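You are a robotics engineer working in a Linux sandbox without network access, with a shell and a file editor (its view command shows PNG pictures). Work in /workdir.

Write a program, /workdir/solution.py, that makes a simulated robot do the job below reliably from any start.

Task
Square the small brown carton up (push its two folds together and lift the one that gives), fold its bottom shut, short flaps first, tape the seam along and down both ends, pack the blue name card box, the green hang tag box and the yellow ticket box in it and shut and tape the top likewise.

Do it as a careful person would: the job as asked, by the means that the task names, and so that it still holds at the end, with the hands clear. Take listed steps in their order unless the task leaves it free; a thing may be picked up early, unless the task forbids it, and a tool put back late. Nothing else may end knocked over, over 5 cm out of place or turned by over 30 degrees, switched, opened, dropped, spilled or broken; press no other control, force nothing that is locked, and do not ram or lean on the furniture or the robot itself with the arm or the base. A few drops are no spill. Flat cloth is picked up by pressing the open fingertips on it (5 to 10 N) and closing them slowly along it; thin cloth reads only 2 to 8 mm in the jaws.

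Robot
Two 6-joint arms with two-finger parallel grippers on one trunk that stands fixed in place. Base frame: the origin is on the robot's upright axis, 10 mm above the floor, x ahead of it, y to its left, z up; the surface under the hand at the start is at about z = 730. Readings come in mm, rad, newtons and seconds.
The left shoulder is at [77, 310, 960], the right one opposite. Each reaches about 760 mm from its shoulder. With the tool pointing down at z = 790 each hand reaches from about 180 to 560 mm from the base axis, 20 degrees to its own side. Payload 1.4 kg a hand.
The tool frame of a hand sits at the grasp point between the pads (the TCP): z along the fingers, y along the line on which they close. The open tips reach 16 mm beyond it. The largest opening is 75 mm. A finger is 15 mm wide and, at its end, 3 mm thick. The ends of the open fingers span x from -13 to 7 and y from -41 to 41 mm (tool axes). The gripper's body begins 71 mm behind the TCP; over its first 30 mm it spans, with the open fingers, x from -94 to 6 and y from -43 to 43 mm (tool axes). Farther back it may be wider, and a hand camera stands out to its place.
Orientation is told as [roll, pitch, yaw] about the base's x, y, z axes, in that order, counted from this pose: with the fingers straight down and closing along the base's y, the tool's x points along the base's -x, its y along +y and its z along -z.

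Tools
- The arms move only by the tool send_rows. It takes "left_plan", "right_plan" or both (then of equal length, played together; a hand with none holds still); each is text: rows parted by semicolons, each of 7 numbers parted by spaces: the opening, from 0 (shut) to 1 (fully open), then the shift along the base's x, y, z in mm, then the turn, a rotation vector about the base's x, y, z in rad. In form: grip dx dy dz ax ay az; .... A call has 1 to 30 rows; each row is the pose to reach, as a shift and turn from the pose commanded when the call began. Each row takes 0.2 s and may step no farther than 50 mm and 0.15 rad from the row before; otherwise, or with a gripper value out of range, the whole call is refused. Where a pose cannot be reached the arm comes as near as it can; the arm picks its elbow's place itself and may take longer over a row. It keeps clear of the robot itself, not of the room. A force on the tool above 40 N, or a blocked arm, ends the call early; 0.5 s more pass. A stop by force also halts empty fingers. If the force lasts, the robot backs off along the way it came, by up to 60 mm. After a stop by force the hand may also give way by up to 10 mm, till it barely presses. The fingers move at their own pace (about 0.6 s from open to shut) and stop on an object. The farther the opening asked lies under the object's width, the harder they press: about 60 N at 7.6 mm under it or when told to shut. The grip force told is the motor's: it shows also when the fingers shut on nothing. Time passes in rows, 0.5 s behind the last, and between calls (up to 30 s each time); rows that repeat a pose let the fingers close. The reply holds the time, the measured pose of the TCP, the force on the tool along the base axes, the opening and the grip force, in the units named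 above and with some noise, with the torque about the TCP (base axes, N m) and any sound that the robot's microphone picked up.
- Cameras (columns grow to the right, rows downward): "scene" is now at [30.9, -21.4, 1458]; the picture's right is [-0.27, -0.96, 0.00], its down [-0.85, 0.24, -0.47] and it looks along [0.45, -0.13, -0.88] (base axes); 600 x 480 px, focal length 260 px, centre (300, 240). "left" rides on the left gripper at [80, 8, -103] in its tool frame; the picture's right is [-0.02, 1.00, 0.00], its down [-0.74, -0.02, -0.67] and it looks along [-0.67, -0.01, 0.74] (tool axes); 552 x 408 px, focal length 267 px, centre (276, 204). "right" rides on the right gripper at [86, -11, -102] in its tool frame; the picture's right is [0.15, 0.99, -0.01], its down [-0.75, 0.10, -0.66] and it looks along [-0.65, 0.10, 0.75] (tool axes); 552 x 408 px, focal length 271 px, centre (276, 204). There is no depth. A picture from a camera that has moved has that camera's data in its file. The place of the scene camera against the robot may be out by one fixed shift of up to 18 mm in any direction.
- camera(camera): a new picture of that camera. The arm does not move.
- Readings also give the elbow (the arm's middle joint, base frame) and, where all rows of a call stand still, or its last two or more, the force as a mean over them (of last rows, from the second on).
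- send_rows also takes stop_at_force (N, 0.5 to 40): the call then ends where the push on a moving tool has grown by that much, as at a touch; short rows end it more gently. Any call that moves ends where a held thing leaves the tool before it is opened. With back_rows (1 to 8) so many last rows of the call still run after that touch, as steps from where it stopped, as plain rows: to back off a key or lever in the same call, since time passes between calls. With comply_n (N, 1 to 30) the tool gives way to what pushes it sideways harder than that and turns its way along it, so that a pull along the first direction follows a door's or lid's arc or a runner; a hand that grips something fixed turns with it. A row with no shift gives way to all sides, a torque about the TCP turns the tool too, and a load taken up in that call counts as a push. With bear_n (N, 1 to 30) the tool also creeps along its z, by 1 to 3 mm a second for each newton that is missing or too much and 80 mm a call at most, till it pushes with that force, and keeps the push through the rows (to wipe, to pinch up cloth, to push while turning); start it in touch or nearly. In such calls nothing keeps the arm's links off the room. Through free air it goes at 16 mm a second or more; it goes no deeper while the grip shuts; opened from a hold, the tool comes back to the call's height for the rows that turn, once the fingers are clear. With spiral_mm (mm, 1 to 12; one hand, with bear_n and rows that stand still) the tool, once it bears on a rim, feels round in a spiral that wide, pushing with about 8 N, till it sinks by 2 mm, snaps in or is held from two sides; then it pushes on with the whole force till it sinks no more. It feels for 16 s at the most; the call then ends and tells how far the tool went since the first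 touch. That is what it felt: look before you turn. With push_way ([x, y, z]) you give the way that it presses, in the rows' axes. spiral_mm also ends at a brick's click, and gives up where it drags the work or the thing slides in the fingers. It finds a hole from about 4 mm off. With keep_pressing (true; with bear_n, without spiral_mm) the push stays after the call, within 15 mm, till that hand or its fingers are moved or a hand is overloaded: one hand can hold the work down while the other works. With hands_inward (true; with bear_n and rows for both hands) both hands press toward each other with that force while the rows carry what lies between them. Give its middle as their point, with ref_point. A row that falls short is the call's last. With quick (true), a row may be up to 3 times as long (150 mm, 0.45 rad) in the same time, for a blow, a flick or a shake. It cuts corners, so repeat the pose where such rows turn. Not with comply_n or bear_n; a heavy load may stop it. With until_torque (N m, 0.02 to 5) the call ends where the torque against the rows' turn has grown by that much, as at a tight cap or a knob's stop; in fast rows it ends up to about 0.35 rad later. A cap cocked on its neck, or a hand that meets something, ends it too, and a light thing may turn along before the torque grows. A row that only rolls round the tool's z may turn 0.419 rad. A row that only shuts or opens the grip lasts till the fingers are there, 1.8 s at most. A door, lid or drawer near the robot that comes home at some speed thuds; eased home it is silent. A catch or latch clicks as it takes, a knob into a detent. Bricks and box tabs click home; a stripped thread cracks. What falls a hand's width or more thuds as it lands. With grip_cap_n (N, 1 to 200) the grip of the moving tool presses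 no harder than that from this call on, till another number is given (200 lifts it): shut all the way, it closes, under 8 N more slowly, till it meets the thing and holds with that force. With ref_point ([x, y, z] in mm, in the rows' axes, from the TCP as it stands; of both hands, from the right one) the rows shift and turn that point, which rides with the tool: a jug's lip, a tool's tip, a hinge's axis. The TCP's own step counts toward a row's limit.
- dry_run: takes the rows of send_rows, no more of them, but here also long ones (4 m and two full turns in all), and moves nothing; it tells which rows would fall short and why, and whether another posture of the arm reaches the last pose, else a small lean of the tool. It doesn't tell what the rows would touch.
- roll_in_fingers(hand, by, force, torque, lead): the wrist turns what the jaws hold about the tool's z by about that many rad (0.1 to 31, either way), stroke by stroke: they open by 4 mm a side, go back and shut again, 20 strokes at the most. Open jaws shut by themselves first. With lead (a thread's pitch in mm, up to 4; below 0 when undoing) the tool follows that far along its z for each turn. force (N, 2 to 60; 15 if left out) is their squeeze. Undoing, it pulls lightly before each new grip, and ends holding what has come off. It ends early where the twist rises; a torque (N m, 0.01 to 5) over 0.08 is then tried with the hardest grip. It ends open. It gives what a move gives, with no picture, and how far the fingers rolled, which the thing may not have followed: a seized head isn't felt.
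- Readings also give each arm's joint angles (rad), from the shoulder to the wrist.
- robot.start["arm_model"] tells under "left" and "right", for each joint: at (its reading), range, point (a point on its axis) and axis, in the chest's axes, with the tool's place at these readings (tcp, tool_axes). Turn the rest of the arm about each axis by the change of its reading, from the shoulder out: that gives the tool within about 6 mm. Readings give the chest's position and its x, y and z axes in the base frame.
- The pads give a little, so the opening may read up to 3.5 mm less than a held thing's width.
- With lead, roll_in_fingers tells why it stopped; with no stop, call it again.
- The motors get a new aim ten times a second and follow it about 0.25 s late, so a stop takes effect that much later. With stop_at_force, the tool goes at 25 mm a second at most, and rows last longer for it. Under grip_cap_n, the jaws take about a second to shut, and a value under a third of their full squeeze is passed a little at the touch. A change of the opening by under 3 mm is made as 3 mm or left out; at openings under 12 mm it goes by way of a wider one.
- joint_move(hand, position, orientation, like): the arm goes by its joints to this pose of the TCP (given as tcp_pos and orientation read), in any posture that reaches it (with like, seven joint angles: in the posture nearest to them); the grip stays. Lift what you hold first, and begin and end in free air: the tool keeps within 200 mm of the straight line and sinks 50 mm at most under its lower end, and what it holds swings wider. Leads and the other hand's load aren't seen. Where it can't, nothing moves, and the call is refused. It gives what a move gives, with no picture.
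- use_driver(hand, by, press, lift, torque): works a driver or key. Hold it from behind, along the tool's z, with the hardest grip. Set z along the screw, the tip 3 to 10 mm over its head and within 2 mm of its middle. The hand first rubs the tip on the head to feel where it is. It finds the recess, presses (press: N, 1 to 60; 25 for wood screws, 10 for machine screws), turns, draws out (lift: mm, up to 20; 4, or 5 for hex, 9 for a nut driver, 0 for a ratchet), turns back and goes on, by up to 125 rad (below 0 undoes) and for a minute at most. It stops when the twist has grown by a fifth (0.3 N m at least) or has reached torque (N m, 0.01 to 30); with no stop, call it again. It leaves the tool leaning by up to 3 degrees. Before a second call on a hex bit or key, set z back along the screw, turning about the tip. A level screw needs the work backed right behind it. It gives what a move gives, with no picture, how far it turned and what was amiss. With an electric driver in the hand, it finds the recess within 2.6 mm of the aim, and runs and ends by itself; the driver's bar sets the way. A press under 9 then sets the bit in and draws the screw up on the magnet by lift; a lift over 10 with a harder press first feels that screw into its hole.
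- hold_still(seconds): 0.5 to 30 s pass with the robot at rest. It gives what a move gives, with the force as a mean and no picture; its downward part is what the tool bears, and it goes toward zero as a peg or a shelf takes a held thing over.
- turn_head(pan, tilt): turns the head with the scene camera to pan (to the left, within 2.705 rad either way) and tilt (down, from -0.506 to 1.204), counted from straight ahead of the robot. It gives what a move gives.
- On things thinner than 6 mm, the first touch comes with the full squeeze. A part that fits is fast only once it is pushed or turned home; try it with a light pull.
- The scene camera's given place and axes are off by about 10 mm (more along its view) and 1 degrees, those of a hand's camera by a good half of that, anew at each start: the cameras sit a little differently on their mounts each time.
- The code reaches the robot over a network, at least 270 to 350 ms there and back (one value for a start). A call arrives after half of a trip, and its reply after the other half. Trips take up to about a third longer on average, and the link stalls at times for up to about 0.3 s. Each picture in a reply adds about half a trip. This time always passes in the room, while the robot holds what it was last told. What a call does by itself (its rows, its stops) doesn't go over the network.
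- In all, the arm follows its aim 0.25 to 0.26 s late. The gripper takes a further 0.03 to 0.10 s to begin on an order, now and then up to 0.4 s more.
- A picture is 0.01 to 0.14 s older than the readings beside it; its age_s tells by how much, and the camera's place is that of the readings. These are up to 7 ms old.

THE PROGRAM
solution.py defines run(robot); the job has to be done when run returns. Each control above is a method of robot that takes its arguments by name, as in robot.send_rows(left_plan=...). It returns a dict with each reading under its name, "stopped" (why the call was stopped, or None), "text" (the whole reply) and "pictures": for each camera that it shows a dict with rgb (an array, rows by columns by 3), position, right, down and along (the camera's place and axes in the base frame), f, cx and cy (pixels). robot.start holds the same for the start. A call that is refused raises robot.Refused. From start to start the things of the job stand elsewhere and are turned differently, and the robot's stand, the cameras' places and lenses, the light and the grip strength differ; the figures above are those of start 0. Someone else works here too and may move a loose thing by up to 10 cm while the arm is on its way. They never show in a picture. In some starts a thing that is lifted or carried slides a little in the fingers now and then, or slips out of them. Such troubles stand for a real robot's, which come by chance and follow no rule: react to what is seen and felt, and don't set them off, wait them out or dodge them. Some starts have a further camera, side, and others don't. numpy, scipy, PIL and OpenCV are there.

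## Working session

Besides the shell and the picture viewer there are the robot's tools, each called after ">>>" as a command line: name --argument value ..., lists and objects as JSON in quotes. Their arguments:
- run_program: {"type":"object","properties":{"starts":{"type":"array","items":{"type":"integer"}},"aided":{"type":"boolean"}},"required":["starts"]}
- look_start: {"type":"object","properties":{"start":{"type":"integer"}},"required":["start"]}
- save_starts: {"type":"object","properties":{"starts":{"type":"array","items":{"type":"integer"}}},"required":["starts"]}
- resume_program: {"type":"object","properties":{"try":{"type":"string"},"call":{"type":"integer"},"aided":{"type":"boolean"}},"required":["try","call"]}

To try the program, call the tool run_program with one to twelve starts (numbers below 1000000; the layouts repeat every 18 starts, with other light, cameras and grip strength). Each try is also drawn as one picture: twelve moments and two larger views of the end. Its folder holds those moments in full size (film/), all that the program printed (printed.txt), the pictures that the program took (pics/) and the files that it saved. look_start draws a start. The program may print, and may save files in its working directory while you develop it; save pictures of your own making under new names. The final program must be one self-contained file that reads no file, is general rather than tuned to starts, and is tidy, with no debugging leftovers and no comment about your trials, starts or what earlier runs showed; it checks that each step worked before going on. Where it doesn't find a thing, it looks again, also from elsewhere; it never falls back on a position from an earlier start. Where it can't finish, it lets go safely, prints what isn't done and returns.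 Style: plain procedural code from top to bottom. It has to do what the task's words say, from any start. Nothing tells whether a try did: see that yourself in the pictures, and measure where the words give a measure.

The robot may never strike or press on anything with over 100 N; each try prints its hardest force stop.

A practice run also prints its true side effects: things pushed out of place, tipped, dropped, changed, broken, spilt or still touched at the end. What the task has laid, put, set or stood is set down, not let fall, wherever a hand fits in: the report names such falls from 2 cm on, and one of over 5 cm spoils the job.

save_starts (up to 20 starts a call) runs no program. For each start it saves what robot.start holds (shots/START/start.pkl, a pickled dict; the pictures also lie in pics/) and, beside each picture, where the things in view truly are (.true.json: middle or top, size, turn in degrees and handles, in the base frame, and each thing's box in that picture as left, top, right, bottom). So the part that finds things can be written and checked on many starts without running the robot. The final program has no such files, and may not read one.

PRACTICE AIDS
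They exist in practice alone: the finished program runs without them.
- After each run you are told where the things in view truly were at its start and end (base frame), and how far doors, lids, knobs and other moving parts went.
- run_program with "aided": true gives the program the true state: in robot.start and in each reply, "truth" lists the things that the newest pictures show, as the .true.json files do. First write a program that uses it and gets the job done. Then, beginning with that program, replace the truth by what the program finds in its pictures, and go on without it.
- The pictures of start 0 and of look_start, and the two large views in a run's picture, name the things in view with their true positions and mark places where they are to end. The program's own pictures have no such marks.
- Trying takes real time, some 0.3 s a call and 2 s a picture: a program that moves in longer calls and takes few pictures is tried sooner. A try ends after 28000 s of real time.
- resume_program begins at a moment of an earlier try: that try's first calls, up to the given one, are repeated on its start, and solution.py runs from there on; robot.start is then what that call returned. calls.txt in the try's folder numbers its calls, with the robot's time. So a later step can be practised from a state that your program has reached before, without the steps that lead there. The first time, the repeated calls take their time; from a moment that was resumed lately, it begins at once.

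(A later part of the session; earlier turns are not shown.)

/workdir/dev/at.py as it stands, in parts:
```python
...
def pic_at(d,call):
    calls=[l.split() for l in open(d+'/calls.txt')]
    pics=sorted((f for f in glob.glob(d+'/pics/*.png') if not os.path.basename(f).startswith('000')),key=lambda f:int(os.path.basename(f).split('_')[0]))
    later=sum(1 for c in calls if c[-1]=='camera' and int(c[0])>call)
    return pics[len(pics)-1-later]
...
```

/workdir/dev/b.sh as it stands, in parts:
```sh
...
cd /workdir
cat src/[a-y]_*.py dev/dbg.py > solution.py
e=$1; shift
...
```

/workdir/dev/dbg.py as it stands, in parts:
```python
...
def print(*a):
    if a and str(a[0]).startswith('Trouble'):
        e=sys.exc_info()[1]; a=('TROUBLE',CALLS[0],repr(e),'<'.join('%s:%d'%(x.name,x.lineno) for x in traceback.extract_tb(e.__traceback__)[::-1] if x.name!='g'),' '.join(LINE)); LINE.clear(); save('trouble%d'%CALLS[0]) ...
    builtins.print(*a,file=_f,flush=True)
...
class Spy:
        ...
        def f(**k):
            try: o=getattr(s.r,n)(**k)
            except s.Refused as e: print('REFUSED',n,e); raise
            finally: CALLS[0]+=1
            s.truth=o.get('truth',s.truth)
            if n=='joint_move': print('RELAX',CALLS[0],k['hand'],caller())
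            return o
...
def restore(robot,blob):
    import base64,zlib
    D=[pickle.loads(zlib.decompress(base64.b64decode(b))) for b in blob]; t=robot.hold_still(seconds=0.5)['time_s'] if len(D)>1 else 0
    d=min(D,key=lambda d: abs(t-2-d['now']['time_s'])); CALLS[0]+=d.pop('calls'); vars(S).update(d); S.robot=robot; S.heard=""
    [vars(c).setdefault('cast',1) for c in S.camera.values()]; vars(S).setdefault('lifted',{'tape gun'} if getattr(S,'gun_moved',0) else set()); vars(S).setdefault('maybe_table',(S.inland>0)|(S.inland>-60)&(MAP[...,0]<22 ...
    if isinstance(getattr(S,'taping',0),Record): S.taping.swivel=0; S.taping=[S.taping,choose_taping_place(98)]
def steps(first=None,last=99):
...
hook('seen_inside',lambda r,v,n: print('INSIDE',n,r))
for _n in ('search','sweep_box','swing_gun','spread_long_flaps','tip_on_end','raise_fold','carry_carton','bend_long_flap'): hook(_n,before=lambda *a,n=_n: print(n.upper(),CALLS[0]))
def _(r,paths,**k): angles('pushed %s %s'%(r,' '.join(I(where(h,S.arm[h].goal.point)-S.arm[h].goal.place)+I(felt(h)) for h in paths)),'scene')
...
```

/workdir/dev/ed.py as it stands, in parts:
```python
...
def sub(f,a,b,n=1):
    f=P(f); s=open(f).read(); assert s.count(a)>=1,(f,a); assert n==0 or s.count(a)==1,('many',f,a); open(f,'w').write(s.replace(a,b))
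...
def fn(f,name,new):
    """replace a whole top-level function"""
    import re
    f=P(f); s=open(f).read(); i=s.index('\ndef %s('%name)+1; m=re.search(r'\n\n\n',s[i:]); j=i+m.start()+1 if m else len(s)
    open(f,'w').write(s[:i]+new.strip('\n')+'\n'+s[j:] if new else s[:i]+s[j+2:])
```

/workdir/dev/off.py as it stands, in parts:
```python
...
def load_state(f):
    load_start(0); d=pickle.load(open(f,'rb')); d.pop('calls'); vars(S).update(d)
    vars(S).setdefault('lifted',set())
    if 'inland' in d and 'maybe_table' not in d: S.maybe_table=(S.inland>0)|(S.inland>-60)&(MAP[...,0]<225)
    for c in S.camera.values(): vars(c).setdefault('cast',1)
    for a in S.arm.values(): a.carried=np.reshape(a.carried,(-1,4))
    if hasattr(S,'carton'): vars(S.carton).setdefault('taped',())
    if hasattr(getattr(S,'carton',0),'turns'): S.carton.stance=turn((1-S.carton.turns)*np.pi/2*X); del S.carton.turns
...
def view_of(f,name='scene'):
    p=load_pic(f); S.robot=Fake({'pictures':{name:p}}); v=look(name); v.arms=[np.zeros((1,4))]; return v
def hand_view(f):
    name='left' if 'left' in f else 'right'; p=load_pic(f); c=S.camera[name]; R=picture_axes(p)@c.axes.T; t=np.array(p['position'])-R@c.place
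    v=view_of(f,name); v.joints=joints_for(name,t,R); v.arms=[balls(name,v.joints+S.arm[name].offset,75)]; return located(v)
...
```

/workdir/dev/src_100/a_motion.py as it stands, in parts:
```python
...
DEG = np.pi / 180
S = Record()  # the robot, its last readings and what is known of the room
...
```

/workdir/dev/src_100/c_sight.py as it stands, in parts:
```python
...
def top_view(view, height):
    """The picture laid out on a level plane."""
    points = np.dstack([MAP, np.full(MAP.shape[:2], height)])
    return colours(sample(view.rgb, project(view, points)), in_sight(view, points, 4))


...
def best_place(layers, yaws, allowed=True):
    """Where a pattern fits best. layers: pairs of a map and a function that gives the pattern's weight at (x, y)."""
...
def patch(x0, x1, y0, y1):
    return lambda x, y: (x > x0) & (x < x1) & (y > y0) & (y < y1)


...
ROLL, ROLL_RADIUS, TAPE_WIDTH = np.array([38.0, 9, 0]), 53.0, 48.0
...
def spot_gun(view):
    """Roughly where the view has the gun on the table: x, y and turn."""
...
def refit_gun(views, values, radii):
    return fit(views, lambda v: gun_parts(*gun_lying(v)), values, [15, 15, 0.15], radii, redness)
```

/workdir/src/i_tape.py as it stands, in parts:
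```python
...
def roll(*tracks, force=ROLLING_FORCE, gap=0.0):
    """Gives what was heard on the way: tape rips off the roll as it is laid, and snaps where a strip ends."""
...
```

```bash
cd /workdir && cat src/d_survey.py src/k_places.py src/m_run.py && grep -n "gun\|GUN" src/c_sight.py && cat dev/s36.py
```

```text
# ---------------------------------------------------------------- looking round

def expect_room():
    """Till they are seen, the arms keep clear of where the table and its leaflet may be."""
    S.table, S.lifted = 740.0, set()
    S.things = {"leaflet": [block([720, -200, 870], np.eye(3), [200, 900, 270])]}


def turn_head(pan=-0.15):
    S.now = S.robot.turn_head(pan=pan, tilt=1.05)


def look_aside(pan):
    turn_head(pan)
    view = look("scene")
    turn_head()
    return view


def survey():
    """Finds the table and the flat carton, and calibrates arms and cameras on the carton."""
    park(*HANDS)
    turn_head()
    views = [look("scene")]
    find_table(views[0])
    carton = find_flat_carton(views[0]) or find_flat_carton(look_aside(0.3)) or find_flat_carton(look_aside(-0.6))
    if not carton:
        raise Failed("the flat carton is not found")
    carton = right_way_round(views, refit_carton(views, carton, radii=(8, 5, 3, 2))[0])
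    keep_carton(carton)
    for hand in HANDS:
        for goal in viewpoints(hand, carton.place + S.table * Z, 7):
            travel(**{hand: goal})
            views.append(look(hand))
        park(hand)
    check_carton()
    if calibrate(views, carton) < 0.25:
        raise Failed("the cameras do not agree")
    match_colours(views)
    for hand in HANDS:
        S.arm[hand].goal = aim(where(hand), true_pose(hand)[1], OPEN)
    find_table(look("scene"))
    look_round("tape gun", *BOX_COLOURS)
    look_over("tape gun")
    S.gun_yaw = S.gun[2]
    park("right")


def keep_gun(values):
    S.gun = values
    place, R = gun_lying(values)
    S.things["tape gun"] = [gun_parts(place, R)[0], block(place + R @ [25, 9, 0], R, [130, 106, 58]),
                       block(place + R @ [115, -32, 0], R, [80, 64, 58])]


def measure(view, name, rough):
    """Fits a box or the gun to the view, notes where it is, and tells whether it is there."""
    near, is_box = view.name in HANDS, name in BOX_COLOURS
    values, share, least = None, -1, 0.3
    if is_box and (near or name in S.lifted):
        least = 0.5 * near  # from afar, a box that may have fallen askew is known by its colour alone
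    if rough is not None:
        values, share = (refit_box if is_box else refit_gun)([view], rough, (14, 8, 5, 3, 2) if near else (5, 4, 3, 2))
    if share < least and near and is_box:
        values, share = fit_tumbled_box(view, name)
    if share < least or np.linalg.norm(values[:2] - S.carton.place[:2]) < 90:
        return False
    if not is_box:
        keep_gun(values)
    elif not near or in_sight(view, corners(box_at(values)), 0).mean() > 0.6:
        S.things[name] = [box_at(values)]
    else:
        return False
    return True


def find_roughly(view, name):
    return spot_box(view, name) if name in BOX_COLOURS else spot_gun(view)


def note(view, name):
    return measure(view, name, find_roughly(view, name))


def hand_for(name):
    return "left" if name in BOX_COLOURS else "right"


def views_from_near(name, place, count):
    """Pictures of a place from a hand's camera: steep and close ones, if the arms get there."""
    first, target = hand_for(name), np.r_[place[:2], S.table + 20]
    close = (200, 260) if name in BOX_COLOURS else (250, 310)
    for (ranges, slope), hand in product(((close, 52), ((230, 290, 350), 35)), (first, other(first))):
        goals = viewpoints(hand, target, count, ranges, slope * DEG, obstacles(name, *BOX_COLOURS)[1:])
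        for goal in goals[::-SIDE[hand]]:
            park(other(hand))
            travel(**{hand: goal})
            yield look(hand)
        if goals:
            return


def note_from_near(name, place):
    return place is not None and any(note(view, name) for view in views_from_near(name, place, 3))


def search(name):
    """Looks for a thing with the head turned to either side, then with a hand's camera."""
    if any(note(look_aside(pan), name) for pan in (0.4, -0.7)):
        return
    for x, y in ((240, 160), (330, 420), (560, 380), (580, 120), (560, -100), (330, -100)):
        for view in views_from_near(name, [x, y * SIDE[hand_for(name)]], 1):
            if note(view, name) or note_from_near(name, find_roughly(view, name)):
                return
    raise Failed(f"the {name} is not found")


def look_round(*names):
    park(*HANDS)
    view = look("scene")
    for name in [name for name in names if not note(view, name)]:
        search(name)


def look_over(name):
    """Measures a box or the gun from nearby, with a hand's camera. Tells whether that worked."""
    if name in S.things and note_from_near(name, S.things[name][0].middle):
        return True
    look_round(name)
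    return note_from_near(name, S.things[name][0].middle)


def still_there(name):
    """Measures a box or the gun once more from the hand over it, and tells whether it lies about as it did."""
    known = S.things[name][0]
    rough = np.r_[known.middle[:2], bearing(known.R[:, 0])] if name in BOX_COLOURS else S.gun
    if not measure(look(hand_for(name)), name, rough):
        return False
    now = S.things[name][0]
    return (np.linalg.norm(now.middle - known.middle) < 20 and abs(now.half[2] - known.half[2]) < 6
            and abs(now.R[:, 0] @ known.R[:, 1]) < 0.1)


def likeliest_carton(view, guesses, spread):
    rough = [drawn_to_card(view, guess, spread) for guess in guesses]
    return max(((*refit_carton([view], carton, spread), covered) for carton, covered in rough),
               key=lambda found: (2 + found[1]) * (found[2] - 2 * tape_mismatch(view, found[0])))[:2]


def locate_carton(guesses, **freedom):
    """With the arms out of the way, finds which of the guesses the carton is like, and where it is.

    If it is like none, the head turns and looks for it in any turn and on any face."""
    park(*HANDS)
    spread = leeway(**freedom)
    carton, share = likeliest_carton(look("scene"), [carton_with(guess, yaw=guess.yaw + change * DEG)
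                                                     for guess in guesses for change in (0, -25, 25)], spread)
    for pan in (0.15, -0.45):
        if share < 0.35:
            stances = (LYING, ON_END, BOTTOM_UP, TOP_UP) if guesses[0].shear > 0.5 else (LYING,)
            anyhow = [carton_with(guesses[0], yaw=yaw * DEG, stance=stance) for stance in stances for yaw in range(0, 360, 30)]
            carton, share = max((carton, share), likeliest_carton(look_aside(pan), anyhow, spread), key=lambda found: found[1])
    if share < 0.3:
        raise Failed("the carton is not found")
    keep_carton(carton)
    return carton


def check_carton():
    """Before the hands come down on the carton, it has to be still in its place."""
    carton, share = refit_carton([look("scene")], S.carton, leeway(shear=0.05))
    if share < 0.12 or np.linalg.norm(carton.place - S.carton.place) > 15:
        raise Failed("the carton has been moved")


def inspect_carton(hand):
    """Measures the carton more closely, with a hand's camera."""
    views = []
    for goal in viewpoints(hand, S.carton.place + (S.table + 100) * Z, 3, (270, 320), 50 * DEG):
        travel(**{hand: goal})
        views.append(look(hand))
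    keep_carton(refit_carton(views, S.carton, leeway(0.05, 0.03), (10, 6, 4, 3, 2))[0])
    return views

# ---------------------------------------------------------------- choosing where to work

USUAL_TAPING = np.array([435, 45, -4 * DEG, 0])


def choose_taping_place(height):
    """Where the carton stands end on, so that the gun gets round it and the left hand onto its flaps."""
    S.held = gun_in_hand(TAPING_GRIP)
    trunk, leaflet = obstacles(*S.things), S.things["leaflet"]

    def score(values):
        place, yaw, swivel = np.r_[values[:2], 0], values[2], values[3]
        S.seam = Record(top=place + (S.table + height) * Z, way=-heading(yaw))
        track = [on_track(t, gap=8) for t in (-END - 52, -END - 30, -END, END + 30)] + [on_track(END + 57, steeper=6)]
        gun = [np.c_[g.place + (GUN_BALLS[:, :3] - ROLLER) @ (g.R @ S.held.axes).T, GUN_BALLS[:, 3]] for g in track]
        right_arm = [shape_at("right", goal) for goal in track]
        holding = strained("left", fork(S.seam.top, yaw, swivel, 38, HOLDING_FORCE))
        left_arm = shape_at("left", holding)
        reaching = np.vstack(gun + [shape[:-8] for shape in right_arm])
        folding = [reach_margin(hand, [pressing(S.seam.top + 70 * Z - 80 * inward, inward)])
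                   for hand in HANDS for inward in [heading(yaw - SIDE[hand] * np.pi / 2)]]
        tipping = max(tipping_margin(Record(place=place, yaw=yaw), first) for first in (40, 55)) if height > 100 else 1
        room = np.array([min(folding) / DEG + 3, tipping / DEG + 9,
                         reach_margin("right", track) / DEG, reach_margin("left", [holding]) / DEG,
                         gap_to(reaching, trunk), gap_to(left_arm[:-8], trunk), gap_to(reaching, leaflet) / 2,
                         gap_between(left_arm, np.vstack(right_arm[:3])) - 22, 30 - swivel / DEG / 2,
                         inland(rim(floor_area(place, yaw, -114, 114, -20, 20))).min() / 2 + 6])
        return -np.linalg.norm(np.minimum(room - 15, 0)) - np.linalg.norm((values - USUAL_TAPING) * [0.03, 0.03, 8, 6])

    x, y, yaw, swivel = best_by_trial(score, [390, -120, -0.55, 0], [490, 110, 0.1, 0.6])
    return Record(place=np.array([x, y, 0]), yaw=yaw, swivel=swivel)

# ---------------------------------------------------------------- the job

def stand_up():
    bring_carton(S.folding, BOTTOM_UP)


def turn_over():
    bring_carton(S.folding, TOP_UP)
    inspect_carton("left")


STEPS = [("finding the things", survey),
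         ("making room", make_room),
         ("laying the flat carton ready", slide_flat_carton),
         ("squaring the carton up", square_up),
         ("standing it bottom up", stand_up),
         ("folding the short bottom flaps", fold_short_flaps),
         ("folding the long bottom flaps", crease_long_flaps),
         ("taping the bottom", shut_and_tape),
         ("putting the tape gun aside", put_gun_aside),
         ("turning the carton over", turn_over),
         *((f"packing the {name}", partial(pack, name)) for name in BOX_COLOURS),
         ("folding the short top flaps", fold_short_flaps),
         ("folding the long top flaps", crease_long_flaps),
         ("taping the top", shut_and_tape),
         ("putting the tape gun back", put_gun_back)]


def look_afresh():
    """After trouble: long flaps that were held shut may have sprung open, and things may lie elsewhere."""
    held = flap_angle(0) > 80
    locate_carton([S.carton] + [with_flaps(S.carton, upper_end(), [0, 2], 50)] * int(held), shear=0.04)
    view = look("scene")
    for name in ("tape gun", *BOX_COLOURS):
        note(view, name)


def carry_out(name, step):
    """Does one step, and begins it anew after trouble. Tells whether it got done."""
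    for attempt in range(4):
        try:
            if attempt:
                free_hands()
            if attempt and step is not survey:
                look_afresh()
            step()
            return True
        except Exception as trouble:
            print(f"Trouble with {name}: {trouble}")
    return False


def run(robot):
    wake(robot)
    learn_cameras()
    expect_room()
    for number, (name, step) in enumerate(STEPS):
        if not carry_out(name, step):
            with suppress(Exception):
                free_hands()
                if "tape gun" in S.lifted:
                    put_gun_back()
            print("Not done: " + ", ".join(name for name, _ in STEPS[number:]))
            return
    print("The carton is packed, and taped at the bottom and the top.")
455:# ---------------------------------------------------------------- the tape gun
459:GUN_HEIGHT = 29.0
472:def gun_parts(place, R):
479:def gun_lying(values):
480:    return np.r_[values[:2], S.table + GUN_HEIGHT], turn(values[2] * Z) @ turn(values[3] * np.pi * X)
483:def spot_gun(view):
484:    """Roughly the values with which the view has the gun on the table. Upside down, its plate hides half of the roll."""
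508:def refit_gun(views, values, radii):
509:    return fit(views, lambda v: gun_parts(*gun_lying(v)), values, [15, 15, 0.15, 0], radii, redness)
exec(open('/workdir/dev/off.py').read())
def test(goals,start):
    S.arm['right'].goal=start; qs=[]; vias=0
    for g in goals:
        r=route('right',g); vias+=len(r)-1
        for h in r: qs+=list(np.linspace(posture('right',S.arm['right'].goal),posture('right',h),8)[1:]); S.arm['right'].goal=h
    n=len(GUN_BALLS); sh=[laden('right',q,20) for q in qs]; mid=np.array([s[7:n].mean(0) for s in sh]); low=np.array([(s[:n,2]-s[:n,3]).min() for s in sh])-S.table
    up=np.array([(chain('right',q)[1]@S.held.axes)[2,2]<0.7 for q in qs]); d=np.r_[0,np.linalg.norm(np.diff(mid,axis=0),axis=1)]
    return 'n%d v%d len%4.0f up%4.0f low%3.0f..%3.0f x%4.0f leaf%4.0f cart%3.0f left%3.0f trunk%3.0f'%(len(goals),vias,d.sum(),d[up].sum(),low.min(),low.max(),mid[:,0].max(),min(gap_to(s[:-8],S.things['leaflet']) for s in sh),min(gap_to(s[:-8],S.things['carton']) for s in sh),min(gap_between(s,laden_at('left')) for s in sh),min(gap_to(s[:-8],obstacles()[:2]) for s in sh))
for f in sorted(glob.glob('/workdir/runs/099_*/state_held*.pkl')+glob.glob('/workdir/runs/100_start9*/state_held*.pkl')):
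    load_state(f); way=-heading(wrap(S.carton.yaw,np.pi)); S.seam=Record(top=S.carton.place+(S.table+SEAM_HEIGHT[upper_end()]-1)*Z,way=way)
    far=on_track(-END-54,gap=30,steeper=-10); near=on_track(END+45,gap=25,steeper=22); home=S.arm['right'].goal
    a=test(low_way(far)+[far],home); S.arm['left'].goal=parked('left')
    print(f.split('start')[1].replace('/state_held',' ')[:-4].ljust(6),a,'|',test(low_way(near)[::-1]+[home],near))
```

```bash
cd /workdir && sed -n 455,509p src/c_sight.py && ls runs | tail -40 && ls runs/100_start95 && cat dev/full.py dev/e46.py dev/ed.py
```

```text
# ---------------------------------------------------------------- the tape gun
# Gun axes: x from the handle to the roller, z along the roller. It lies on its side plate, z up.
# Its values are x, y, turn, and 1 if it has fallen onto its other side.

GUN_HEIGHT = 29.0
HANDLE = block([-89.5, -17, 0], np.eye(3), [124, 22, 28])
ROLL, ROLL_RADIUS, TAPE_WIDTH = np.array([38.0, 9, 0]), 53.0, 48.0
ROLLER, ROLLER_RADIUS = np.array([141.5, -50.5, 0]), 12.0


def redness(view):
    if not hasattr(view, "redness"):
        rgb = cv2.GaussianBlur(view.rgb, (0, 0), 0.7) / S.grey + 4
        view.redness = np.clip(np.log(rgb[..., 0] / rgb[..., 1]), -0.1, 0.5)
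    return view.redness


def gun_parts(place, R):
    """The handle, and the roll as a polygon."""
    across = 2 * ROLL_RADIUS * np.array([np.cos(np.pi / 16), np.sin(np.pi / 16)]) * 1.01
    roll = [block(place + R @ ROLL, R @ turn(k * np.pi / 8 * Z), [*across, TAPE_WIDTH]) for k in range(8)]
    return [block(place + R @ HANDLE.middle, R @ HANDLE.R, 2 * HANDLE.half), *roll]


def gun_lying(values):
    return np.r_[values[:2], S.table + GUN_HEIGHT], turn(values[2] * Z) @ turn(values[3] * np.pi * X)


def spot_gun(view):
    """Roughly the values with which the view has the gun on the table. Upside down, its plate hides half of the roll."""
    top = top_view(view, S.table + 42)
    red = top.seen & (top.red > 0.58)
    orange = top.seen & ~red & (top.red > 0.2) & (top.blue < -0.4)
    grey = top.seen & (np.abs(top.red) < 0.08) & (np.abs(top.blue) < 0.14)

    def best_with(over):
        side = 1 - 2 * over

        def half_ring(inner, outer, half):
            return lambda x, y: ((np.abs(2 * np.hypot(x - ROLL[0], side * y - ROLL[1]) - inner - outer) <= outer - inner)
                                 & (half * (side * y - ROLL[1]) > 0))

        score, middle, yaw = best_place([(red, patch(-150, -30, -17 * side - 10, -17 * side + 10), 160),
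                                         (red, half_ring(0, 33, 1), 160), (orange, half_ring(40, 53, 1), 160),
                                         (grey if over else red | orange, half_ring(0, 40, -1), 160)],
                                        np.arange(-180, 180, 4) * DEG, ndimage.binary_dilation(S.inland > 0, iterations=30))
        return score, np.r_[middle[:2], yaw, over]

    score, values = max(best_with(0), best_with(1), key=lambda found: found[0])
    S.score = score
    return values if score > 0.5 else None


def refit_gun(views, values, radii):
    return fit(views, lambda v: gun_parts(*gun_lying(v)), values, [15, 15, 0.15, 0], radii, redness)
094_start62
095_start54
095_start55
095_start60
095_start63
095_start64
095_start65
095_start66
095_start67
095_start68
095_start69
095_start70
095_start71
096_start55
097_start63
098_start54
099_start73
099_start74
099_start75
099_start76
099_start77
099_start81
099_start82
099_start83
099_start85
099_start86
099_start87
099_start88
100_start101
100_start102
100_start103
100_start104
100_start105
100_start106
100_start107
100_start90
100_start95
100_start96
100_start97
100_start99
calls.txt
ends_364.png
film
film.png
out.txt
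pics
printed.txt
see_092_c.png
see_101_c.png
see_110_c.png
see_130_c.png
see_131_c.png
see_140_c.png
see_163_c.png
see_174_c.png
see_196_c.png
see_206_c.png
see_216_c.png
see_227_c.png
see_242_c.png
see_357_c.png
see_379_c.png
see_392_c.png
see_404_c.png
see_520_c.png
see_532_c.png
see_544_c.png
see_556_c.png
see_574_c.png
see_608_c.png
see_643_c.png
see_678_c.png
solution.py
state_00.pkl
state_01.pkl
state_02.pkl
state_03.pkl
state_04.pkl
state_05.pkl
state_06.pkl
state_07.pkl
state_08.pkl
state_09.pkl
state_10.pkl
state_11.pkl
state_12.pkl
state_13.pkl
state_14.pkl
state_crash.pkl
state_gun7.pkl
state_held7.pkl
state_trouble602.pkl
state_trouble637.pkl
state_trouble672.pkl
state_trouble707.pkl
def main(robot): steps()
def main(robot):
    steps(S.step,S.step)
import os
os.chdir('/workdir')
def P(f): return f if '/' in f else [os.path.join('src',x) for x in os.listdir('src') if x.startswith(f+'_')][0]
def sub(f,a,b,n=1):
    f=P(f); s=open(f).read(); assert s.count(a)>=1,(f,a); assert n==0 or s.count(a)==1,('many',f,a); open(f,'w').write(s.replace(a,b))
def cut(f,a,b,new=''):
    f=P(f); s=open(f).read(); i=s.index(a); j=s.index(b,i+1) if b else len(s); open(f,'w').write(s[:i]+new+s[j:])
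def fn(f,name,new):
    """replace a whole top-level function"""
    import re
    f=P(f); s=open(f).read(); i=s.index('\ndef %s('%name)+1; m=re.search(r'\n\n\n',s[i:]); j=i+m.start()+1 if m else len(s)
    open(f,'w').write(s[:i]+new.strip('\n')+'\n'+s[j:] if new else s[:i]+s[j+2:])
```

```bash
cd /workdir && python3 - <<'E'
exec(open('/workdir/dev/ed.py').read())
sub('dev/off.py',"    vars(S).setdefault('lifted',set())\n","    vars(S).setdefault('lifted',set())\n    for k in ('gun','gun_home'):\n        if k in d: setattr(S,k,np.r_[d[k],0][:4])\n")
sub('dev/dbg.py',"    if isinstance(getattr(S,'taping',0),Record)","    [setattr(S,k,np.r_[d[k],0][:4]) for k in ('gun','gun_home') if k in d]\n    if isinstance(getattr(S,'taping',0),Record)")
sub('dev/dbg.py',"'sweep_box','swing_gun',","'sweep_box','swing_gun','haul_gun',")
E
ls runs/100_start95/pics | head -8; ls runs/100_start95/pics | wc -l; cat runs/100_start95/pics/619_scene.json | head -c 600; echo; grep -E "meas.*tape" runs/100_start96/out.txt; grep -E "meas.*tape" runs/100_start95/out.txt; cat dev/at.py
```

```text
000_left.json
000_left.png
000_right.json
000_right.png
000_scene.json
000_scene.png
005_scene.json
005_scene.png
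338
{"position": [35.9, -12.3, 1460.7], "right": [-0.1485, -0.9889, 0.0], "down": [-0.858, 0.1288, -0.4973], "along": [0.4918, -0.0738, -0.8676], "f": 228.5, "cx": 300.0, "cy": 240.0, "age_s": 0.046}
  meas 40 r tape ok 0.57 [343 -608] 72 off [-3 -7] -0 t0
  meas 205 r tape ok 0.62 [344 -608] 71 off [-2 -7] -1 t0
  meas 208 r tape ok 0.62 [345 -609] 71 off [-1 -8] -1 t0
  meas 535 r tape ok 0.60 [406 -622] 65 off [-5 -6] -0 t0
  meas 540 r tape NO 0.60 [0 0] 0 off [-383 595] -10 t0
  meas 542 r tape ok 0.50 [381 -601] 10 off [-2 -6] -0 t0
  meas 544 r tape ok 0.57 [379 -601] 10 off [-4 -6] -0 t0
  meas 652 r tape NO 0.65 [0 0] 0 off [-385 596] -9 t0
  meas 654 r tape ok 0.56 [383 -603] 9 off [-2 -7] 0 t0
  meas 656 r tape ok 0.60 [381 -602] 8 off [-4 -6] -1 t0
  meas 667 r tape ok 0.62 [345 -606] 71 off [1 -6] 0 t0
  meas 41 r tape ok 0.49 [467 -507] -39 off [0 3] -0 t0
  meas 244 r tape ok 0.49 [467 -507] -39 off [0 3] -0 t0
  meas 246 r tape ok 0.66 [466 -510] -39 off [-1 0] -0 t0
  meas 256 r tape NO 0.66 [0 0] 0 off [-468 489] 88 t0
  meas 258 r tape ok 0.55 [469 -488] -89 off [1 1] -1 t0
  meas 260 r tape ok 0.60 [470 -484] -88 off [2 5] -0 t0
  meas 576 r tape NO 0.16 [722 -279] 144
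  meas 578 r tape NO 0.16 [0 0] 0 off [-778 284] 33 t176
  meas 580 r tape NO 0.16 [0 0] 0 off [-778 284] 33 t176
  meas 582 s tape NO 0.16 [0 0] 0
  meas 585 s tape NO 0.16 [0 0] 0
  meas 588 s tape NO 0.16 [0 0] 0
  meas 590 r tape NO 0.16 [0 0] 0
  meas 592 r tape NO 0.16 [0 0] 0
  meas 594 r tape NO 0.16 [0 0] 0 off [-778 284] 33 t176
  meas 596 r tape NO 0.16 [0 0] 0
  meas 599 l tape NO 0.16 [0 0] 0
  meas 602 r tape NO 0.16 [0 0] 0
  meas 609 s tape NO 0.66 [0 0] 0
  meas 611 r tape NO 0.22 [725 -279] 144
  meas 613 r tape NO 0.22 [0 0] 0 off [-778 284] 33 t176
  meas 615 r tape NO 0.22 [0 0] 0 off [-778 284] 33 t176
  meas 617 s tape NO 0.22 [0 0] 0
  meas 620 s tape NO 0.22 [0 0] 0
  meas 623 s tape NO 0.22 [0 0] 0
  meas 625 r tape NO 0.22 [0 0] 0
  meas 627 r tape NO 0.22 [0 0] 0
  meas 629 r tape NO 0.22 [0 0] 0 off [-778 284] 33 t176
  meas 631 r tape NO 0.22 [0 0] 0 off [-778 284] 33 t176
  meas 634 l tape NO 0.22 [0 0] 0
  meas 637 r tape NO 0.22 [0 0] 0
  meas 644 s tape NO 0.68 [0 0] 0
  meas 646 r tape NO 0.19 [725 -279] 144
  meas 648 r tape NO 0.19 [0 0] 0 off [-778 284] 33 t176
  meas 650 r tape NO 0.19 [0 0] 0 off [-778 284] 33 t176
  meas 652 s tape NO 0.19 [0 0] 0
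  meas 655 s tape NO 0.19 [0 0] 0
  meas 658 s tape NO 0.19 [0 0] 0
  meas 660 r tape NO 0.19 [0 0] 0
  meas 662 r tape NO 0.19 [0 0] 0
  meas 664 r tape NO 0.19 [0 0] 0 off [-778 284] 33 t176
  meas 666 r tape NO 0.19 [0 0] 0 off [-778 284] 33 t176
  meas 669 l tape NO 0.19 [0 0] 0
  meas 672 r tape NO 0.19 [0 0] 0
  meas 679 s tape NO 0.68 [0 0] 0
  meas 681 r tape NO 0.20 [725 -282] 144
  meas 683 r tape NO 0.20 [0 0] 0 off [-778 284] 33 t176
  meas 685 r tape NO 0.20 [0 0] 0 off [-778 284] 33 t176
  meas 687 s tape NO 0.20 [0 0] 0
  meas 690 s tape NO 0.20 [0 0] 0
  meas 693 s tape NO 0.20 [0 0] 0
  meas 695 r tape NO 0.20 [0 0] 0
  meas 697 r tape NO 0.20 [0 0] 0
  meas 699 r tape NO 0.20 [0 0] 0 off [-778 284] 33 t176
  meas 701 r tape NO 0.20 [0 0] 0 off [-778 284] 33 t176
  meas 704 l tape NO 0.20 [0 0] 0
  meas 707 r tape NO 0.20 [0 0] 0
"""usage: at.py run:call[:x0,y0,x1,y1] ... -> montage of the pictures taken at or just before these calls"""
import sys,glob,os,cv2,numpy as np
def pic_at(d,call):
    calls=[l.split() for l in open(d+'/calls.txt')]
    pics=sorted((f for f in glob.glob(d+'/pics/*.png') if not os.path.basename(f).startswith('000')),key=lambda f:int(os.path.basename(f).split('_')[0]))
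    later=sum(1 for c in calls if c[-1]=='camera' and int(c[0])>call)
    return pics[len(pics)-1-later]
if __name__=='__main__':
    ims=[]; box=None
    for a in sys.argv[1:]:
        r,c,*b=a.split(':'); box=tuple(map(int,b[0].split(','))) if b else box
        f=pic_at(glob.glob('/workdir/runs/*'+r)[-1],int(c)); print(f); im=cv2.imread(f)
        if box: im=im[box[1]:box[3],box[0]:box[2]]
        k=480/im.shape[1]; ims.append(cv2.resize(im,None,fx=k,fy=k,interpolation=cv2.INTER_CUBIC))
    n=min(3,len(ims)) if len(ims)!=4 else 2; h=max(i.shape[0] for i in ims); M=np.zeros((h*-(-len(ims)//n),480*n,3),np.uint8)
    for k,i in enumerate(ims): M[k//n*h:k//n*h+i.shape[0],k%n*480:k%n*480+i.shape[1]]=i
    cv2.imwrite('/workdir/dev/m1.png',M)
```

```bash
cd /workdir && cat > dev/s37.py <<'E'
"""regression of spot_gun on logged pictures"""
exec(open('/workdir/dev/off.py').read()); sys.path.insert(0,'/workdir/dev'); from at import pic_at
import time
I=lambda v:'['+' '.join('%.0f'%x for x in np.ravel(v))+']'
def test(f):
    v=view_of(f) if 'scene' in f else hand_view(f); t=time.time(); r=spot_gun(v); t=time.time()-t
    if r is None: return '%s:%.2f-'%(f.split('/')[-1][:5],S.score)
    w,sh=refit_gun([v],r,(5,4,3,2) if 'scene' in f else (14,8,5,3,2))
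    return '%s:%.2f/%.2f%s'%(f.split('/')[-1][:5],S.score,sh,I(w/[1,1,DEG,1]))
for d in sorted(sum((glob.glob('/workdir/runs/'+a) for a in sys.argv[1:]),[])):
    load_state(d+'/state_01.pkl'); L=[l.split() for l in open(d+'/out.txt') if re.match(r'\s*meas \d+ . tape',l)]
    calls=[int(l[1]) for l in L if l[4]=='ok'][:3]+[int(l[1]) for l in L if l[4]=='NO'][:9]
    sc=[f for f in sorted(glob.glob(d+'/pics/*scene.png'))][1]
    print(d.split('/')[-1],I(S.gun/[1,1,DEG,1]),test(sc),*[test(pic_at(d,c)) for c in calls],flush=True)
E
time python3 dev/s37.py '100_*' '099_*'
```

```text
099_start73 [641 -533 -10 0] 005_s:0.99/0.65[638 -529 -11 0] 054_r:0.82/0.59[640 -533 -10 0] 209_r:0.88/0.56[641 -533 -11 0] 211_r:0.85/0.33[659 -539 -11 0]
099_start74 [484 -524 -41 0] 005_s:0.97/0.72[484 -523 -41 0] 055_r:0.97/0.50[484 -524 -41 0] 239_r:0.97/0.58[484 -524 -41 0] 241_r:0.90/0.43[490 -531 -41 0] 253_r:0.36- 560_r:0.36- 669_r:0.35-
099_start75 [567 -469 -23 0] 005_s:0.97/0.70[563 -466 -24 0] 055_r:0.98/0.42[565 -469 -23 0] 264_r:0.98/0.43[565 -469 -23 0] 266_r:0.87/0.47[572 -474 -24 0] 282_r:0.44- 594_r:0.43- 735_r:0.41-
099_start76 [332 -543 7 0] 005_s:1.00/0.66[332 -540 7 0] 058_r:0.82/0.60[332 -544 7 0] 236_r:0.86/0.55[332 -544 8 0] 238_r:0.87/0.51[338 -542 8 0] 055_r:0.35- 234_r:0.35- 713_r:0.35- 728_r:0.34-
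099_start77 [473 -501 -38 0] 005_s:0.99/0.68[476 -500 -39 0] 053_r:0.99/0.56[471 -502 -39 0] 275_r:0.99/0.46[469 -500 -39 0] 277_r:0.93/0.49[476 -510 -39 0] 342_r:0.46- 351_r:0.44- 359_r:0.44- 368_r:0.43- 376_r:0.44- 385_r:0.46- 400_r:0.40- 408_r:0.45- 417_r:0.45-
099_start81 [513 -730 39 0] 005_s:0.89/0.55[520 -723 39 0] 051_r:1.00/0.57[513 -731 39 0] 347_r:0.99/0.57[515 -728 40 0] 353_r:1.00/0.50[491 -702 -6 0]
099_start82 [448 -446 -61 0] 005_s:1.00/0.58[445 -446 -61 0] 054_r:0.82/0.59[448 -446 -61 0] 238_r:0.83/0.59[448 -446 -61 0] 240_r:0.85/0.48[453 -456 -61 0] 251_r:0.43- 570_r:0.43- 672_r:0.44-
099_start83 [453 -529 -6 0] 005_s:1.00/0.57[452 -527 -6 0] 053_r:0.64/0.23[456 -527 15 1] 297_r:0.60/0.16[457 -526 14 1] 299_r:0.82/0.49[451 -531 -5 0]
099_start85 [376 -641 32 0] 005_s:0.98/0.60[368 -640 30 0] 050_r:0.80/0.45[375 -641 31 0] 217_r:0.90/0.43[371 -644 30 0] 220_r:0.44-
099_start86 [609 -618 -40 0] 005_s:0.99/0.57[611 -615 -39 0] 041_r:0.99/0.47[610 -618 -39 0] 302_r:0.99/0.42[610 -618 -39 0] 304_r:0.85/0.46[614 -621 -39 0]
099_start87 [441 -609 -27 0] 005_s:1.00/0.67[433 -604 -28 0] 052_r:0.80/0.44[441 -610 -27 0] 233_r:0.78/0.40[444 -612 -28 0] 235_r:0.82/0.45[446 -615 -28 0]
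099_start88 [631 -492 32 0] 005_s:1.00/0.68[637 -489 31 0] 053_r:0.99/0.54[632 -492 32 0] 235_r:1.00/0.59[631 -492 31 0] 237_r:0.85/0.25[633 -497 31 0]
100_start101 [453 -534 -6 0] 005_s:1.00/0.71[448 -529 -6 0] 053_r:0.55/0.21[452 -528 15 1] 258_r:0.48- 260_r:0.83/0.48[458 -535 -6 0]
100_start102 [375 -608 35 0] 005_s:0.98/0.57[376 -605 34 0] 051_r:1.00/0.59[375 -608 35 0] 249_r:1.00/0.60[376 -608 35 0] 252_r:0.40-
100_start103 [379 -641 31 0] 005_s:0.97/0.62[376 -634 31 0] 050_r:0.99/0.48[378 -639 31 0] 291_r:0.99/0.50[378 -640 31 0] 294_r:0.39-
100_start104 [615 -616 -39 0] 005_s:0.98/0.74[613 -614 -39 0] 043_r:0.74/0.49[616 -617 -39 0] 230_r:0.74/0.45[616 -617 -39 0] 232_r:0.80/0.38[616 -620 -39 0] 650_s:0.82/0.42[805 -655 -168 1] 651_s:0.83/0.48[803 -655 -168 1] 653_s:0.40- 664_s:0.82/0.45[807 -662 -169 1] 673_s:0.83/0.45[809 -667 -170 1] 675_s:0.39-
100_start105 [437 -609 -27 0] 005_s:1.00/0.73[429 -602 -28 0] 052_r:0.92/0.47[437 -609 -28 0] 245_r:0.89/0.53[437 -609 -28 0] 247_r:0.85/0.37[438 -612 -28 0]
100_start106 [627 -497 30 0] 005_s:1.00/0.66[627 -494 30 0] 052_r:0.99/0.47[627 -497 30 0] 266_r:0.98/0.48[628 -498 30 0] 268_r:0.93/0.33[628 -500 30 0]
100_start107 [482 -589 52 0] 005_s:0.98/0.52[482 -584 51 0] 052_r:0.72/0.71[482 -589 52 0]
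Still running in the background as job /tmp/bash_jobs.1000/c232f2141619 (pid 17713).
```

```bash
cd /workdir && python3 - <<'E'
import cv2,numpy as np
fs=['runs/099_start83/pics/053_right.png','runs/100_start101/pics/053_right.png','runs/100_start104/pics/043_right.png','runs/100_start107/pics/052_right.png','runs/100_start95/pics/613_right.png','runs/100_start95/pics/631_right.png']
ims=[cv2.imread(f) for f in fs]
cv2.imwrite('dev/m1.png',np.vstack([np.hstack(ims[:3]),np.hstack(ims[3:])]))
E
sed -n '/^def top_view/,/^def find_table/p' src/c_sight.py; sed -n '/^def best_place/,/^$/p' src/c_sight.py;  sed -n '/^def spot_gun/,/^def refit_gun/p' dev/src_100/c_sight.py
```

```text
def top_view(view, height):
    """The picture laid out on a level plane."""
    points = np.dstack([MAP, np.full(MAP.shape[:2], height)])
    return colours(sample(view.rgb, project(view, points)), in_sight(view, points, 4))


def inland(points):
    """How far these points lie inside the table's edge."""
    cells = np.clip(np.round((points[..., :2] - MAP[0, 0]) / CELL).astype(int), 0, np.array(MAP.shape[:2]) - 1)
    return S.inland[cells[..., 0], cells[..., 1]]


def best_place(layers, yaws, allowed=True):
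    """Where a pattern fits best. layers: pairs of a map and a function that gives the pattern's weight at (x, y)."""
    best = -np.inf, None, None
    reach = max(size for _, _, size in layers)
    x, y = np.meshgrid(*[CELL * np.arange(-int(reach / CELL), int(reach / CELL) + 1)] * 2, indexing="ij")
    for yaw in yaws:
        u, v = np.cos(yaw) * x + np.sin(yaw) * y, np.cos(yaw) * y - np.sin(yaw) * x
        score = 0
        for image, pattern, _ in layers:
            weight = pattern(u, v).astype(np.float32)
            score = score + cv2.filter2D(image.astype(np.float32), -1, weight / weight.sum(),
                                         borderType=cv2.BORDER_CONSTANT) / len(layers)
        score = np.where(allowed, score, -9)
        cell = np.unravel_index(score.argmax(), score.shape)
        if score[cell] > best[0]:
            best = score[cell], np.r_[MAP[cell], 0], yaw
    return best


def patch(x0, x1, y0, y1):
    return lambda x, y: (x > x0) & (x < x1) & (y > y0) & (y < y1)


def is_table(top):
    return top.seen & (top.red < -0.08) & (top.red > -0.33) & (top.blue < -0.02) & (top.blue > -0.33)


def is_card(top):
    return top.seen & (top.red > 0.1) & (top.red < 0.33) & (top.blue < -0.18) & (top.blue > -0.6)


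def is_tape(top):
    return top.seen & (top.red > 0.26) & (top.red < 0.55) & (top.blue < -0.52)


def find_table(view):
def best_place(layers, yaws, allowed=True):
    """Where a pattern fits best. layers: pairs of a map and a function that gives the pattern's weight at (x, y)."""
    best = -np.inf, None, None
    reach = max(size for _, _, size in layers)
    x, y = np.meshgrid(*[CELL * np.arange(-int(reach / CELL), int(reach / CELL) + 1)] * 2, indexing="ij")
    for yaw in yaws:
        u, v = np.cos(yaw) * x + np.sin(yaw) * y, np.cos(yaw) * y - np.sin(yaw) * x
        score = 0
        for image, pattern, _ in layers:
            weight = pattern(u, v).astype(np.float32)
            score = score + cv2.filter2D(image.astype(np.float32), -1, weight / weight.sum(),
                                         borderType=cv2.BORDER_CONSTANT) / len(layers)
        score = np.where(allowed, score, -9)
        cell = np.unravel_index(score.argmax(), score.shape)
        if score[cell] > best[0]:
            best = score[cell], np.r_[MAP[cell], 0], yaw
    return best

def spot_gun(view):
    """Roughly where the view has the gun on the table: x, y and turn."""
    top = top_view(view, S.table + 42)
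    red = top.seen & (top.red > 0.58)
    orange = top.seen & ~red & (top.red > 0.2) & (top.blue < -0.4)

    def ring(inner, outer):
        return lambda x, y: np.abs(2 * np.hypot(x - ROLL[0], y - ROLL[1]) - inner - outer) <= outer - inner

    score, middle, yaw = best_place([(red, patch(-150, -30, -27, -7), 160), (red, ring(0, 33), 160),
                                     (orange, ring(40, 53), 160)], np.arange(-180, 180, 4) * DEG,
                                    ndimage.binary_dilation(S.inland > 0, iterations=30))
    return np.r_[middle[:2], yaw] if score > 0.5 else None


def refit_gun(views, values, radii):
```

View /workdir/dev/m1.png

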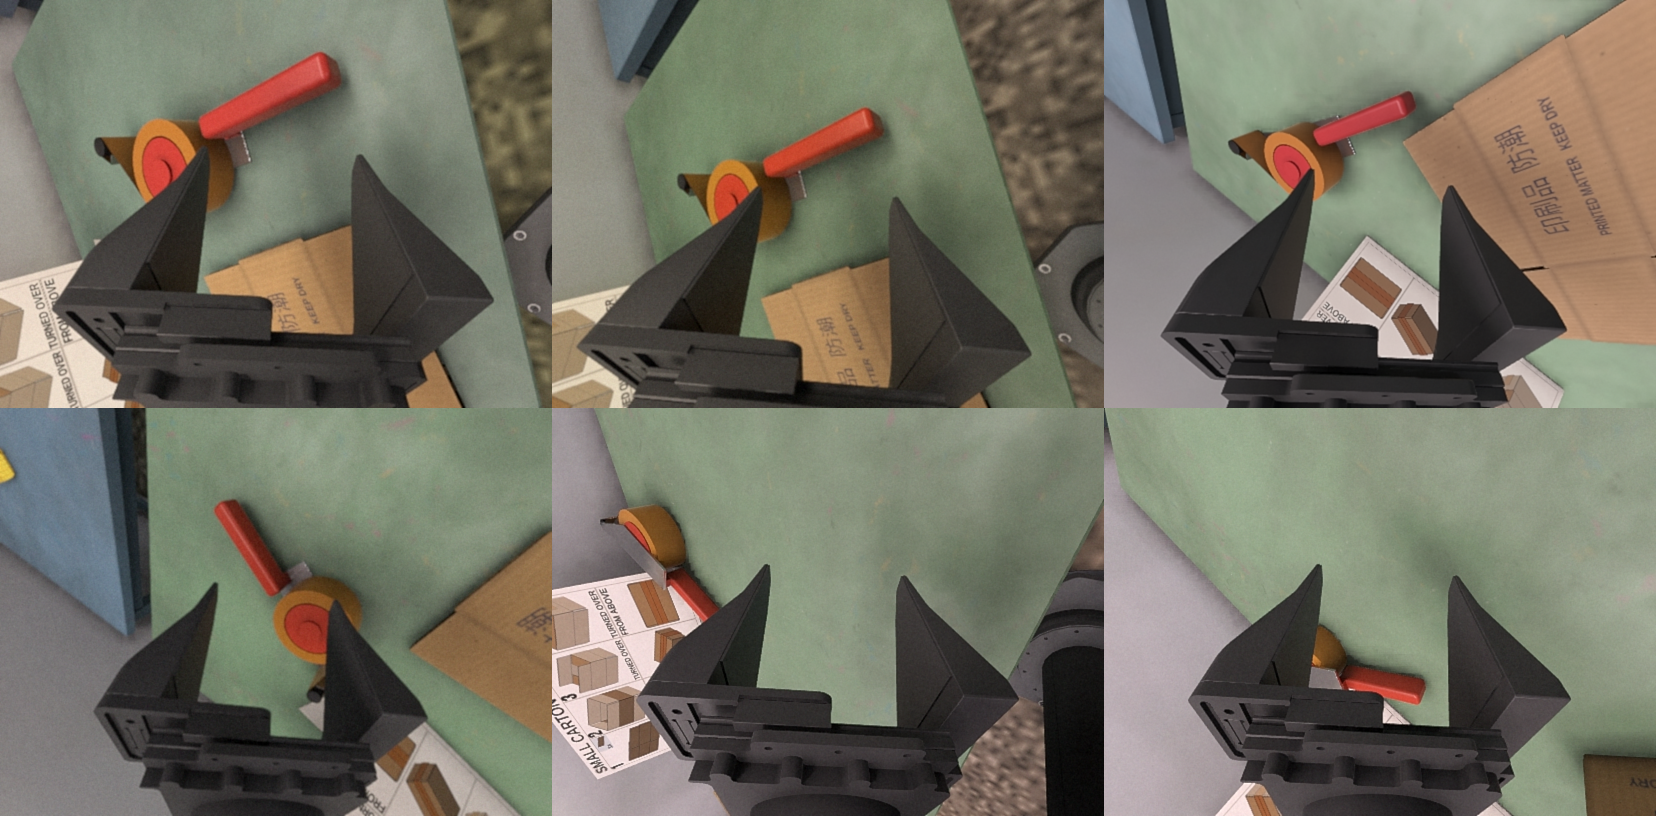

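```bash
cd /workdir && tail -5 /tmp/bash_jobs.1000/c232f2141619/stdout; python3 - <<'E'
exec(open('/workdir/dev/ed.py').read())
fn('c','spot_gun','''
def spot_gun(view):
    """Roughly the values with which the view has the gun on the table. Upside down, its plate hides half of the roll."""
    top = top_view(view, S.table + 42)
    red = top.seen & (top.red > 0.58)
    orange = top.seen & ~red & (top.red > 0.2) & (top.blue < -0.4)
    grey = top.seen & (np.abs(top.red) < 0.08) & (np.abs(top.blue) < 0.14)

    def ring(inner, outer):
        return lambda x, y: np.abs(2 * np.hypot(x - ROLL[0], y - ROLL[1]) - inner - outer) <= outer - inner

    def mirrored_half(pattern, side):
        return lambda x, y: pattern(x, -y) & (side * (y + ROLL[1]) > 0)

    faces = [[(red, patch(-150, -30, -27, -7), 160), (red, ring(0, 33), 160), (orange, ring(40, 53), 160)],
             [(red, patch(-150, -30, 7, 27), 160), (red, mirrored_half(ring(0, 33), -1), 160),
              (orange, mirrored_half(ring(40, 53), -1), 160), (grey, mirrored_half(ring(0, 40), 1), 160)]]
    best, values = 0.5, None
    for over, layers in enumerate(faces):
        score, middle, yaw = best_place(layers, np.arange(-180, 180, 4) * DEG, S.inland > -150)
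        S.score = [S.score, score] if over else score
        if score > best:
            best, values = score, np.r_[middle[:2], yaw, over]
    return values
''')
E
sed -n '/^def find_table/,/^$/p' src/c_sight.py; grep -n "^CELL\|^MAP" src/c_sight.py
```

```text
100_start90 [541 -561 -7 0] 005_s:0.99/0.71[545 -562 -7 0] 052_r:0.86/0.41[541 -561 -7 0] 217_r:0.87/0.40[542 -561 -7 0] 219_r:0.84/0.58[552 -564 -7 0]
100_start95 [467 -507 -39 0] 005_s:0.99/0.69[468 -507 -39 0] 052_r:0.98/0.51[467 -506 -39 0] 275_r:0.99/0.48[467 -506 -39 0] 277_r:0.88/0.44[476 -519 -40 0] 288_r:0.43- 613_r:0.86/0.38[758 -292 -25 1] 615_r:0.31- 617_r:0.25- 619_s:0.83/0.52[777 -282 -33 1] 621_s:0.84/0.56[777 -280 -33 1] 624_s:0.85/0.58[776 -284 -32 1] 627_r:0.26- 629_r:0.40-
100_start96 [343 -608 72 0] 005_s:0.98/0.52[343 -605 72 0] 053_r:0.83/0.65[343 -608 71 0] 237_r:0.83/0.63[344 -608 71 0] 240_r:0.56/0.55[345 -609 71 0] 580_r:0.50- 694_r:0.47-
100_start97 [533 -598 -5 0] 005_s:1.00/0.71[534 -597 -6 0] 052_r:0.84/0.79[534 -598 -5 0] 329_r:0.81/0.75[534 -598 -5 0] 331_r:0.92/0.43[545 -601 -7 0]
100_start99 [518 -729 39 0] 005_s:0.90/0.50[518 -727 40 0] 053_r:0.99/0.61[518 -729 40 0] 243_r:0.99/0.62[518 -729 40 0] 248_r:0.99/0.47[494 -708 -11 0]
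def find_table(view):
    """Takes grey from the robot's base plate, then finds the table's top and the leaflet that stands on it."""
    plate = np.array([[[x, y, 866] for x in (90, 110, 130) for y in (-130, -90, 60, 100)]], float)
    S.grey = np.median(sample(view.rgb, project(view, plate))[0], 0)
    S.grey /= S.grey[1]
    top = top_view(view, S.table)
    parts, count = ndimage.label(ndimage.binary_opening(is_table(top), iterations=3))
    if not count:
        raise Failed("the table is not seen")
    sizes = np.bincount(parts.ravel())[1:]
    green = np.isin(parts, 1 + np.flatnonzero(sizes > 0.08 * sizes.max()))
    hull = cv2.convexHull(np.argwhere(green)[:, ::-1].astype(np.int32))
    inside = cv2.fillConvexPoly(np.zeros(green.shape, np.uint8), hull, 1)
    S.inland = CELL * ndimage.distance_transform_edt(inside)
    S.maybe_table = ndimage.binary_dilation(inside, iterations=24, mask=ndimage.binary_dilation(~top.seen, iterations=3))
    paper = top.seen & (top.red > -0.06) & (S.inland > 0)
    white = paper & (top.red < 0.09) & (np.abs(top.blue) < 0.14) & (top.light > 0.85 * np.median(top.light[green]))
    score, foot, yaw = best_place([(white, patch(0, 22, -210, 210), 250),
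                                   (-1.0 * white, patch(-25, 0, -210, 210), 250),
                                   (paper - 1.0 * is_table(top), patch(0, 110, -210, 210), 250)],
                                  np.arange(-40, 41, 2) * DEG, MAP[..., 0] > 450)
    if score < 0.25:
        raise Failed("the leaflet is not seen")
    R = turn(yaw * Z)
    slant = R @ turn(LEAFLET_LEAN * Y)
    foot[2] = S.table
    S.things["leaflet"] = [block(foot + slant @ [10, 0, 145], slant, [30, 440, 290]),
                           block(foot + R @ [145, 0, 130], R, [100, 440, 260])]

172:CELL = 3.0
173:MAP = np.stack(np.meshgrid(np.arange(110, 960, CELL), np.arange(-900, 620, CELL), indexing="ij"), -1)
```

```bash
cd /workdir && python3 - <<'E'
exec(open('/workdir/dev/ed.py').read())
sub('c','''    best, values = 0.5, None
    for over''','''    best, values, on_table = 0.5, None, ndimage.binary_dilation(S.inland > 0, iterations=30)
    for over''')
sub('c','S.inland > -150)','on_table)')
sub('dev/s37.py',"'%s:%.2f-'%(f.split('/')[-1][:5],S.score)","'%s:%.2f,%.2f-'%(f.split('/')[-1][:5],*S.score)")
sub('dev/s37.py',"'%s:%.2f/%.2f%s'%(f.split('/')[-1][:5],S.score,","'%s:%.2f,%.2f/%.2f%s'%(f.split('/')[-1][:5],*S.score,")
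E
python3 dev/s37.py '100_start10[147]' '099_start83' > /tmp/a.txt & python3 dev/s37.py '100_start9[56]' '099_start87' > /tmp/b.txt; wait; cat /tmp/a.txt /tmp/b.txt
```

```text
099_start83 [453 -529 -6 0] 005_s:0.99,0.71/0.57[452 -528 -6 0] 053_r:0.63,0.64/0.23[456 -527 15 1] 297_r:0.60,0.60/0.16[457 -526 14 1] 299_r:0.85,0.62/0.49[451 -531 -5 0]
100_start101 [453 -534 -6 0] 005_s:0.99,0.72/0.71[448 -529 -6 0] 053_r:0.56,0.55/0.48[452 -532 -6 0] 258_r:0.52,0.48/0.53[450 -531 -6 0] 260_r:0.86,0.62/0.48[458 -535 -6 0]
100_start104 [615 -616 -39 0] 005_s:0.98,0.64/0.75[613 -615 -39 0] 043_r:0.77,0.62/0.55[614 -616 -39 0] 230_r:0.76,0.62/0.52[614 -616 -39 0] 232_r:0.84,0.60/0.08[625 -633 -41 0] 650_s:0.57,0.82/0.42[805 -655 -168 1] 651_s:0.57,0.83/0.48[803 -655 -168 1] 653_s:0.11,0.40- 664_s:0.57,0.82/0.45[807 -662 -169 1] 673_s:0.56,0.83/0.45[809 -667 -170 1] 675_s:0.11,0.39-
100_start107 [482 -589 52 0] 005_s:0.96,0.73/0.50[482 -584 51 0] 052_r:0.73,0.64/0.68[482 -589 52 0]
099_start87 [441 -609 -27 0] 005_s:1.00,0.70/0.67[433 -604 -28 0] 052_r:0.83,0.64/0.46[441 -610 -27 0] 233_r:0.80,0.64/0.45[441 -609 -27 0] 235_r:0.87,0.63/0.45[446 -615 -28 0]
100_start95 [467 -507 -39 0] 005_s:0.99,0.64/0.69[468 -507 -39 0] 052_r:0.96,0.63/0.51[467 -506 -39 0] 275_r:0.96,0.63/0.48[467 -506 -39 0] 277_r:0.92,0.62/0.44[476 -519 -40 0] 288_r:0.37,0.41- 613_r:0.56,0.86/0.38[758 -292 -25 1] 615_r:0.15,0.31- 617_r:0.00,0.25- 619_s:0.43,0.83/0.52[777 -282 -33 1] 621_s:0.43,0.84/0.56[777 -280 -33 1] 624_s:0.45,0.85/0.58[776 -284 -32 1] 627_r:0.14,0.25- 629_r:0.29,0.40-
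100_start96 [343 -608 72 0] 005_s:0.96,0.71/0.51[343 -605 72 0] 053_r:0.87,0.73/0.61[343 -608 71 0] 237_r:0.86,0.73/0.68[344 -608 71 0] 240_r:0.55,0.39/0.48[344 -611 72 0] 580_r:0.50,0.34/0.45[380 -598 11 0] 694_r:0.48,0.34-
```

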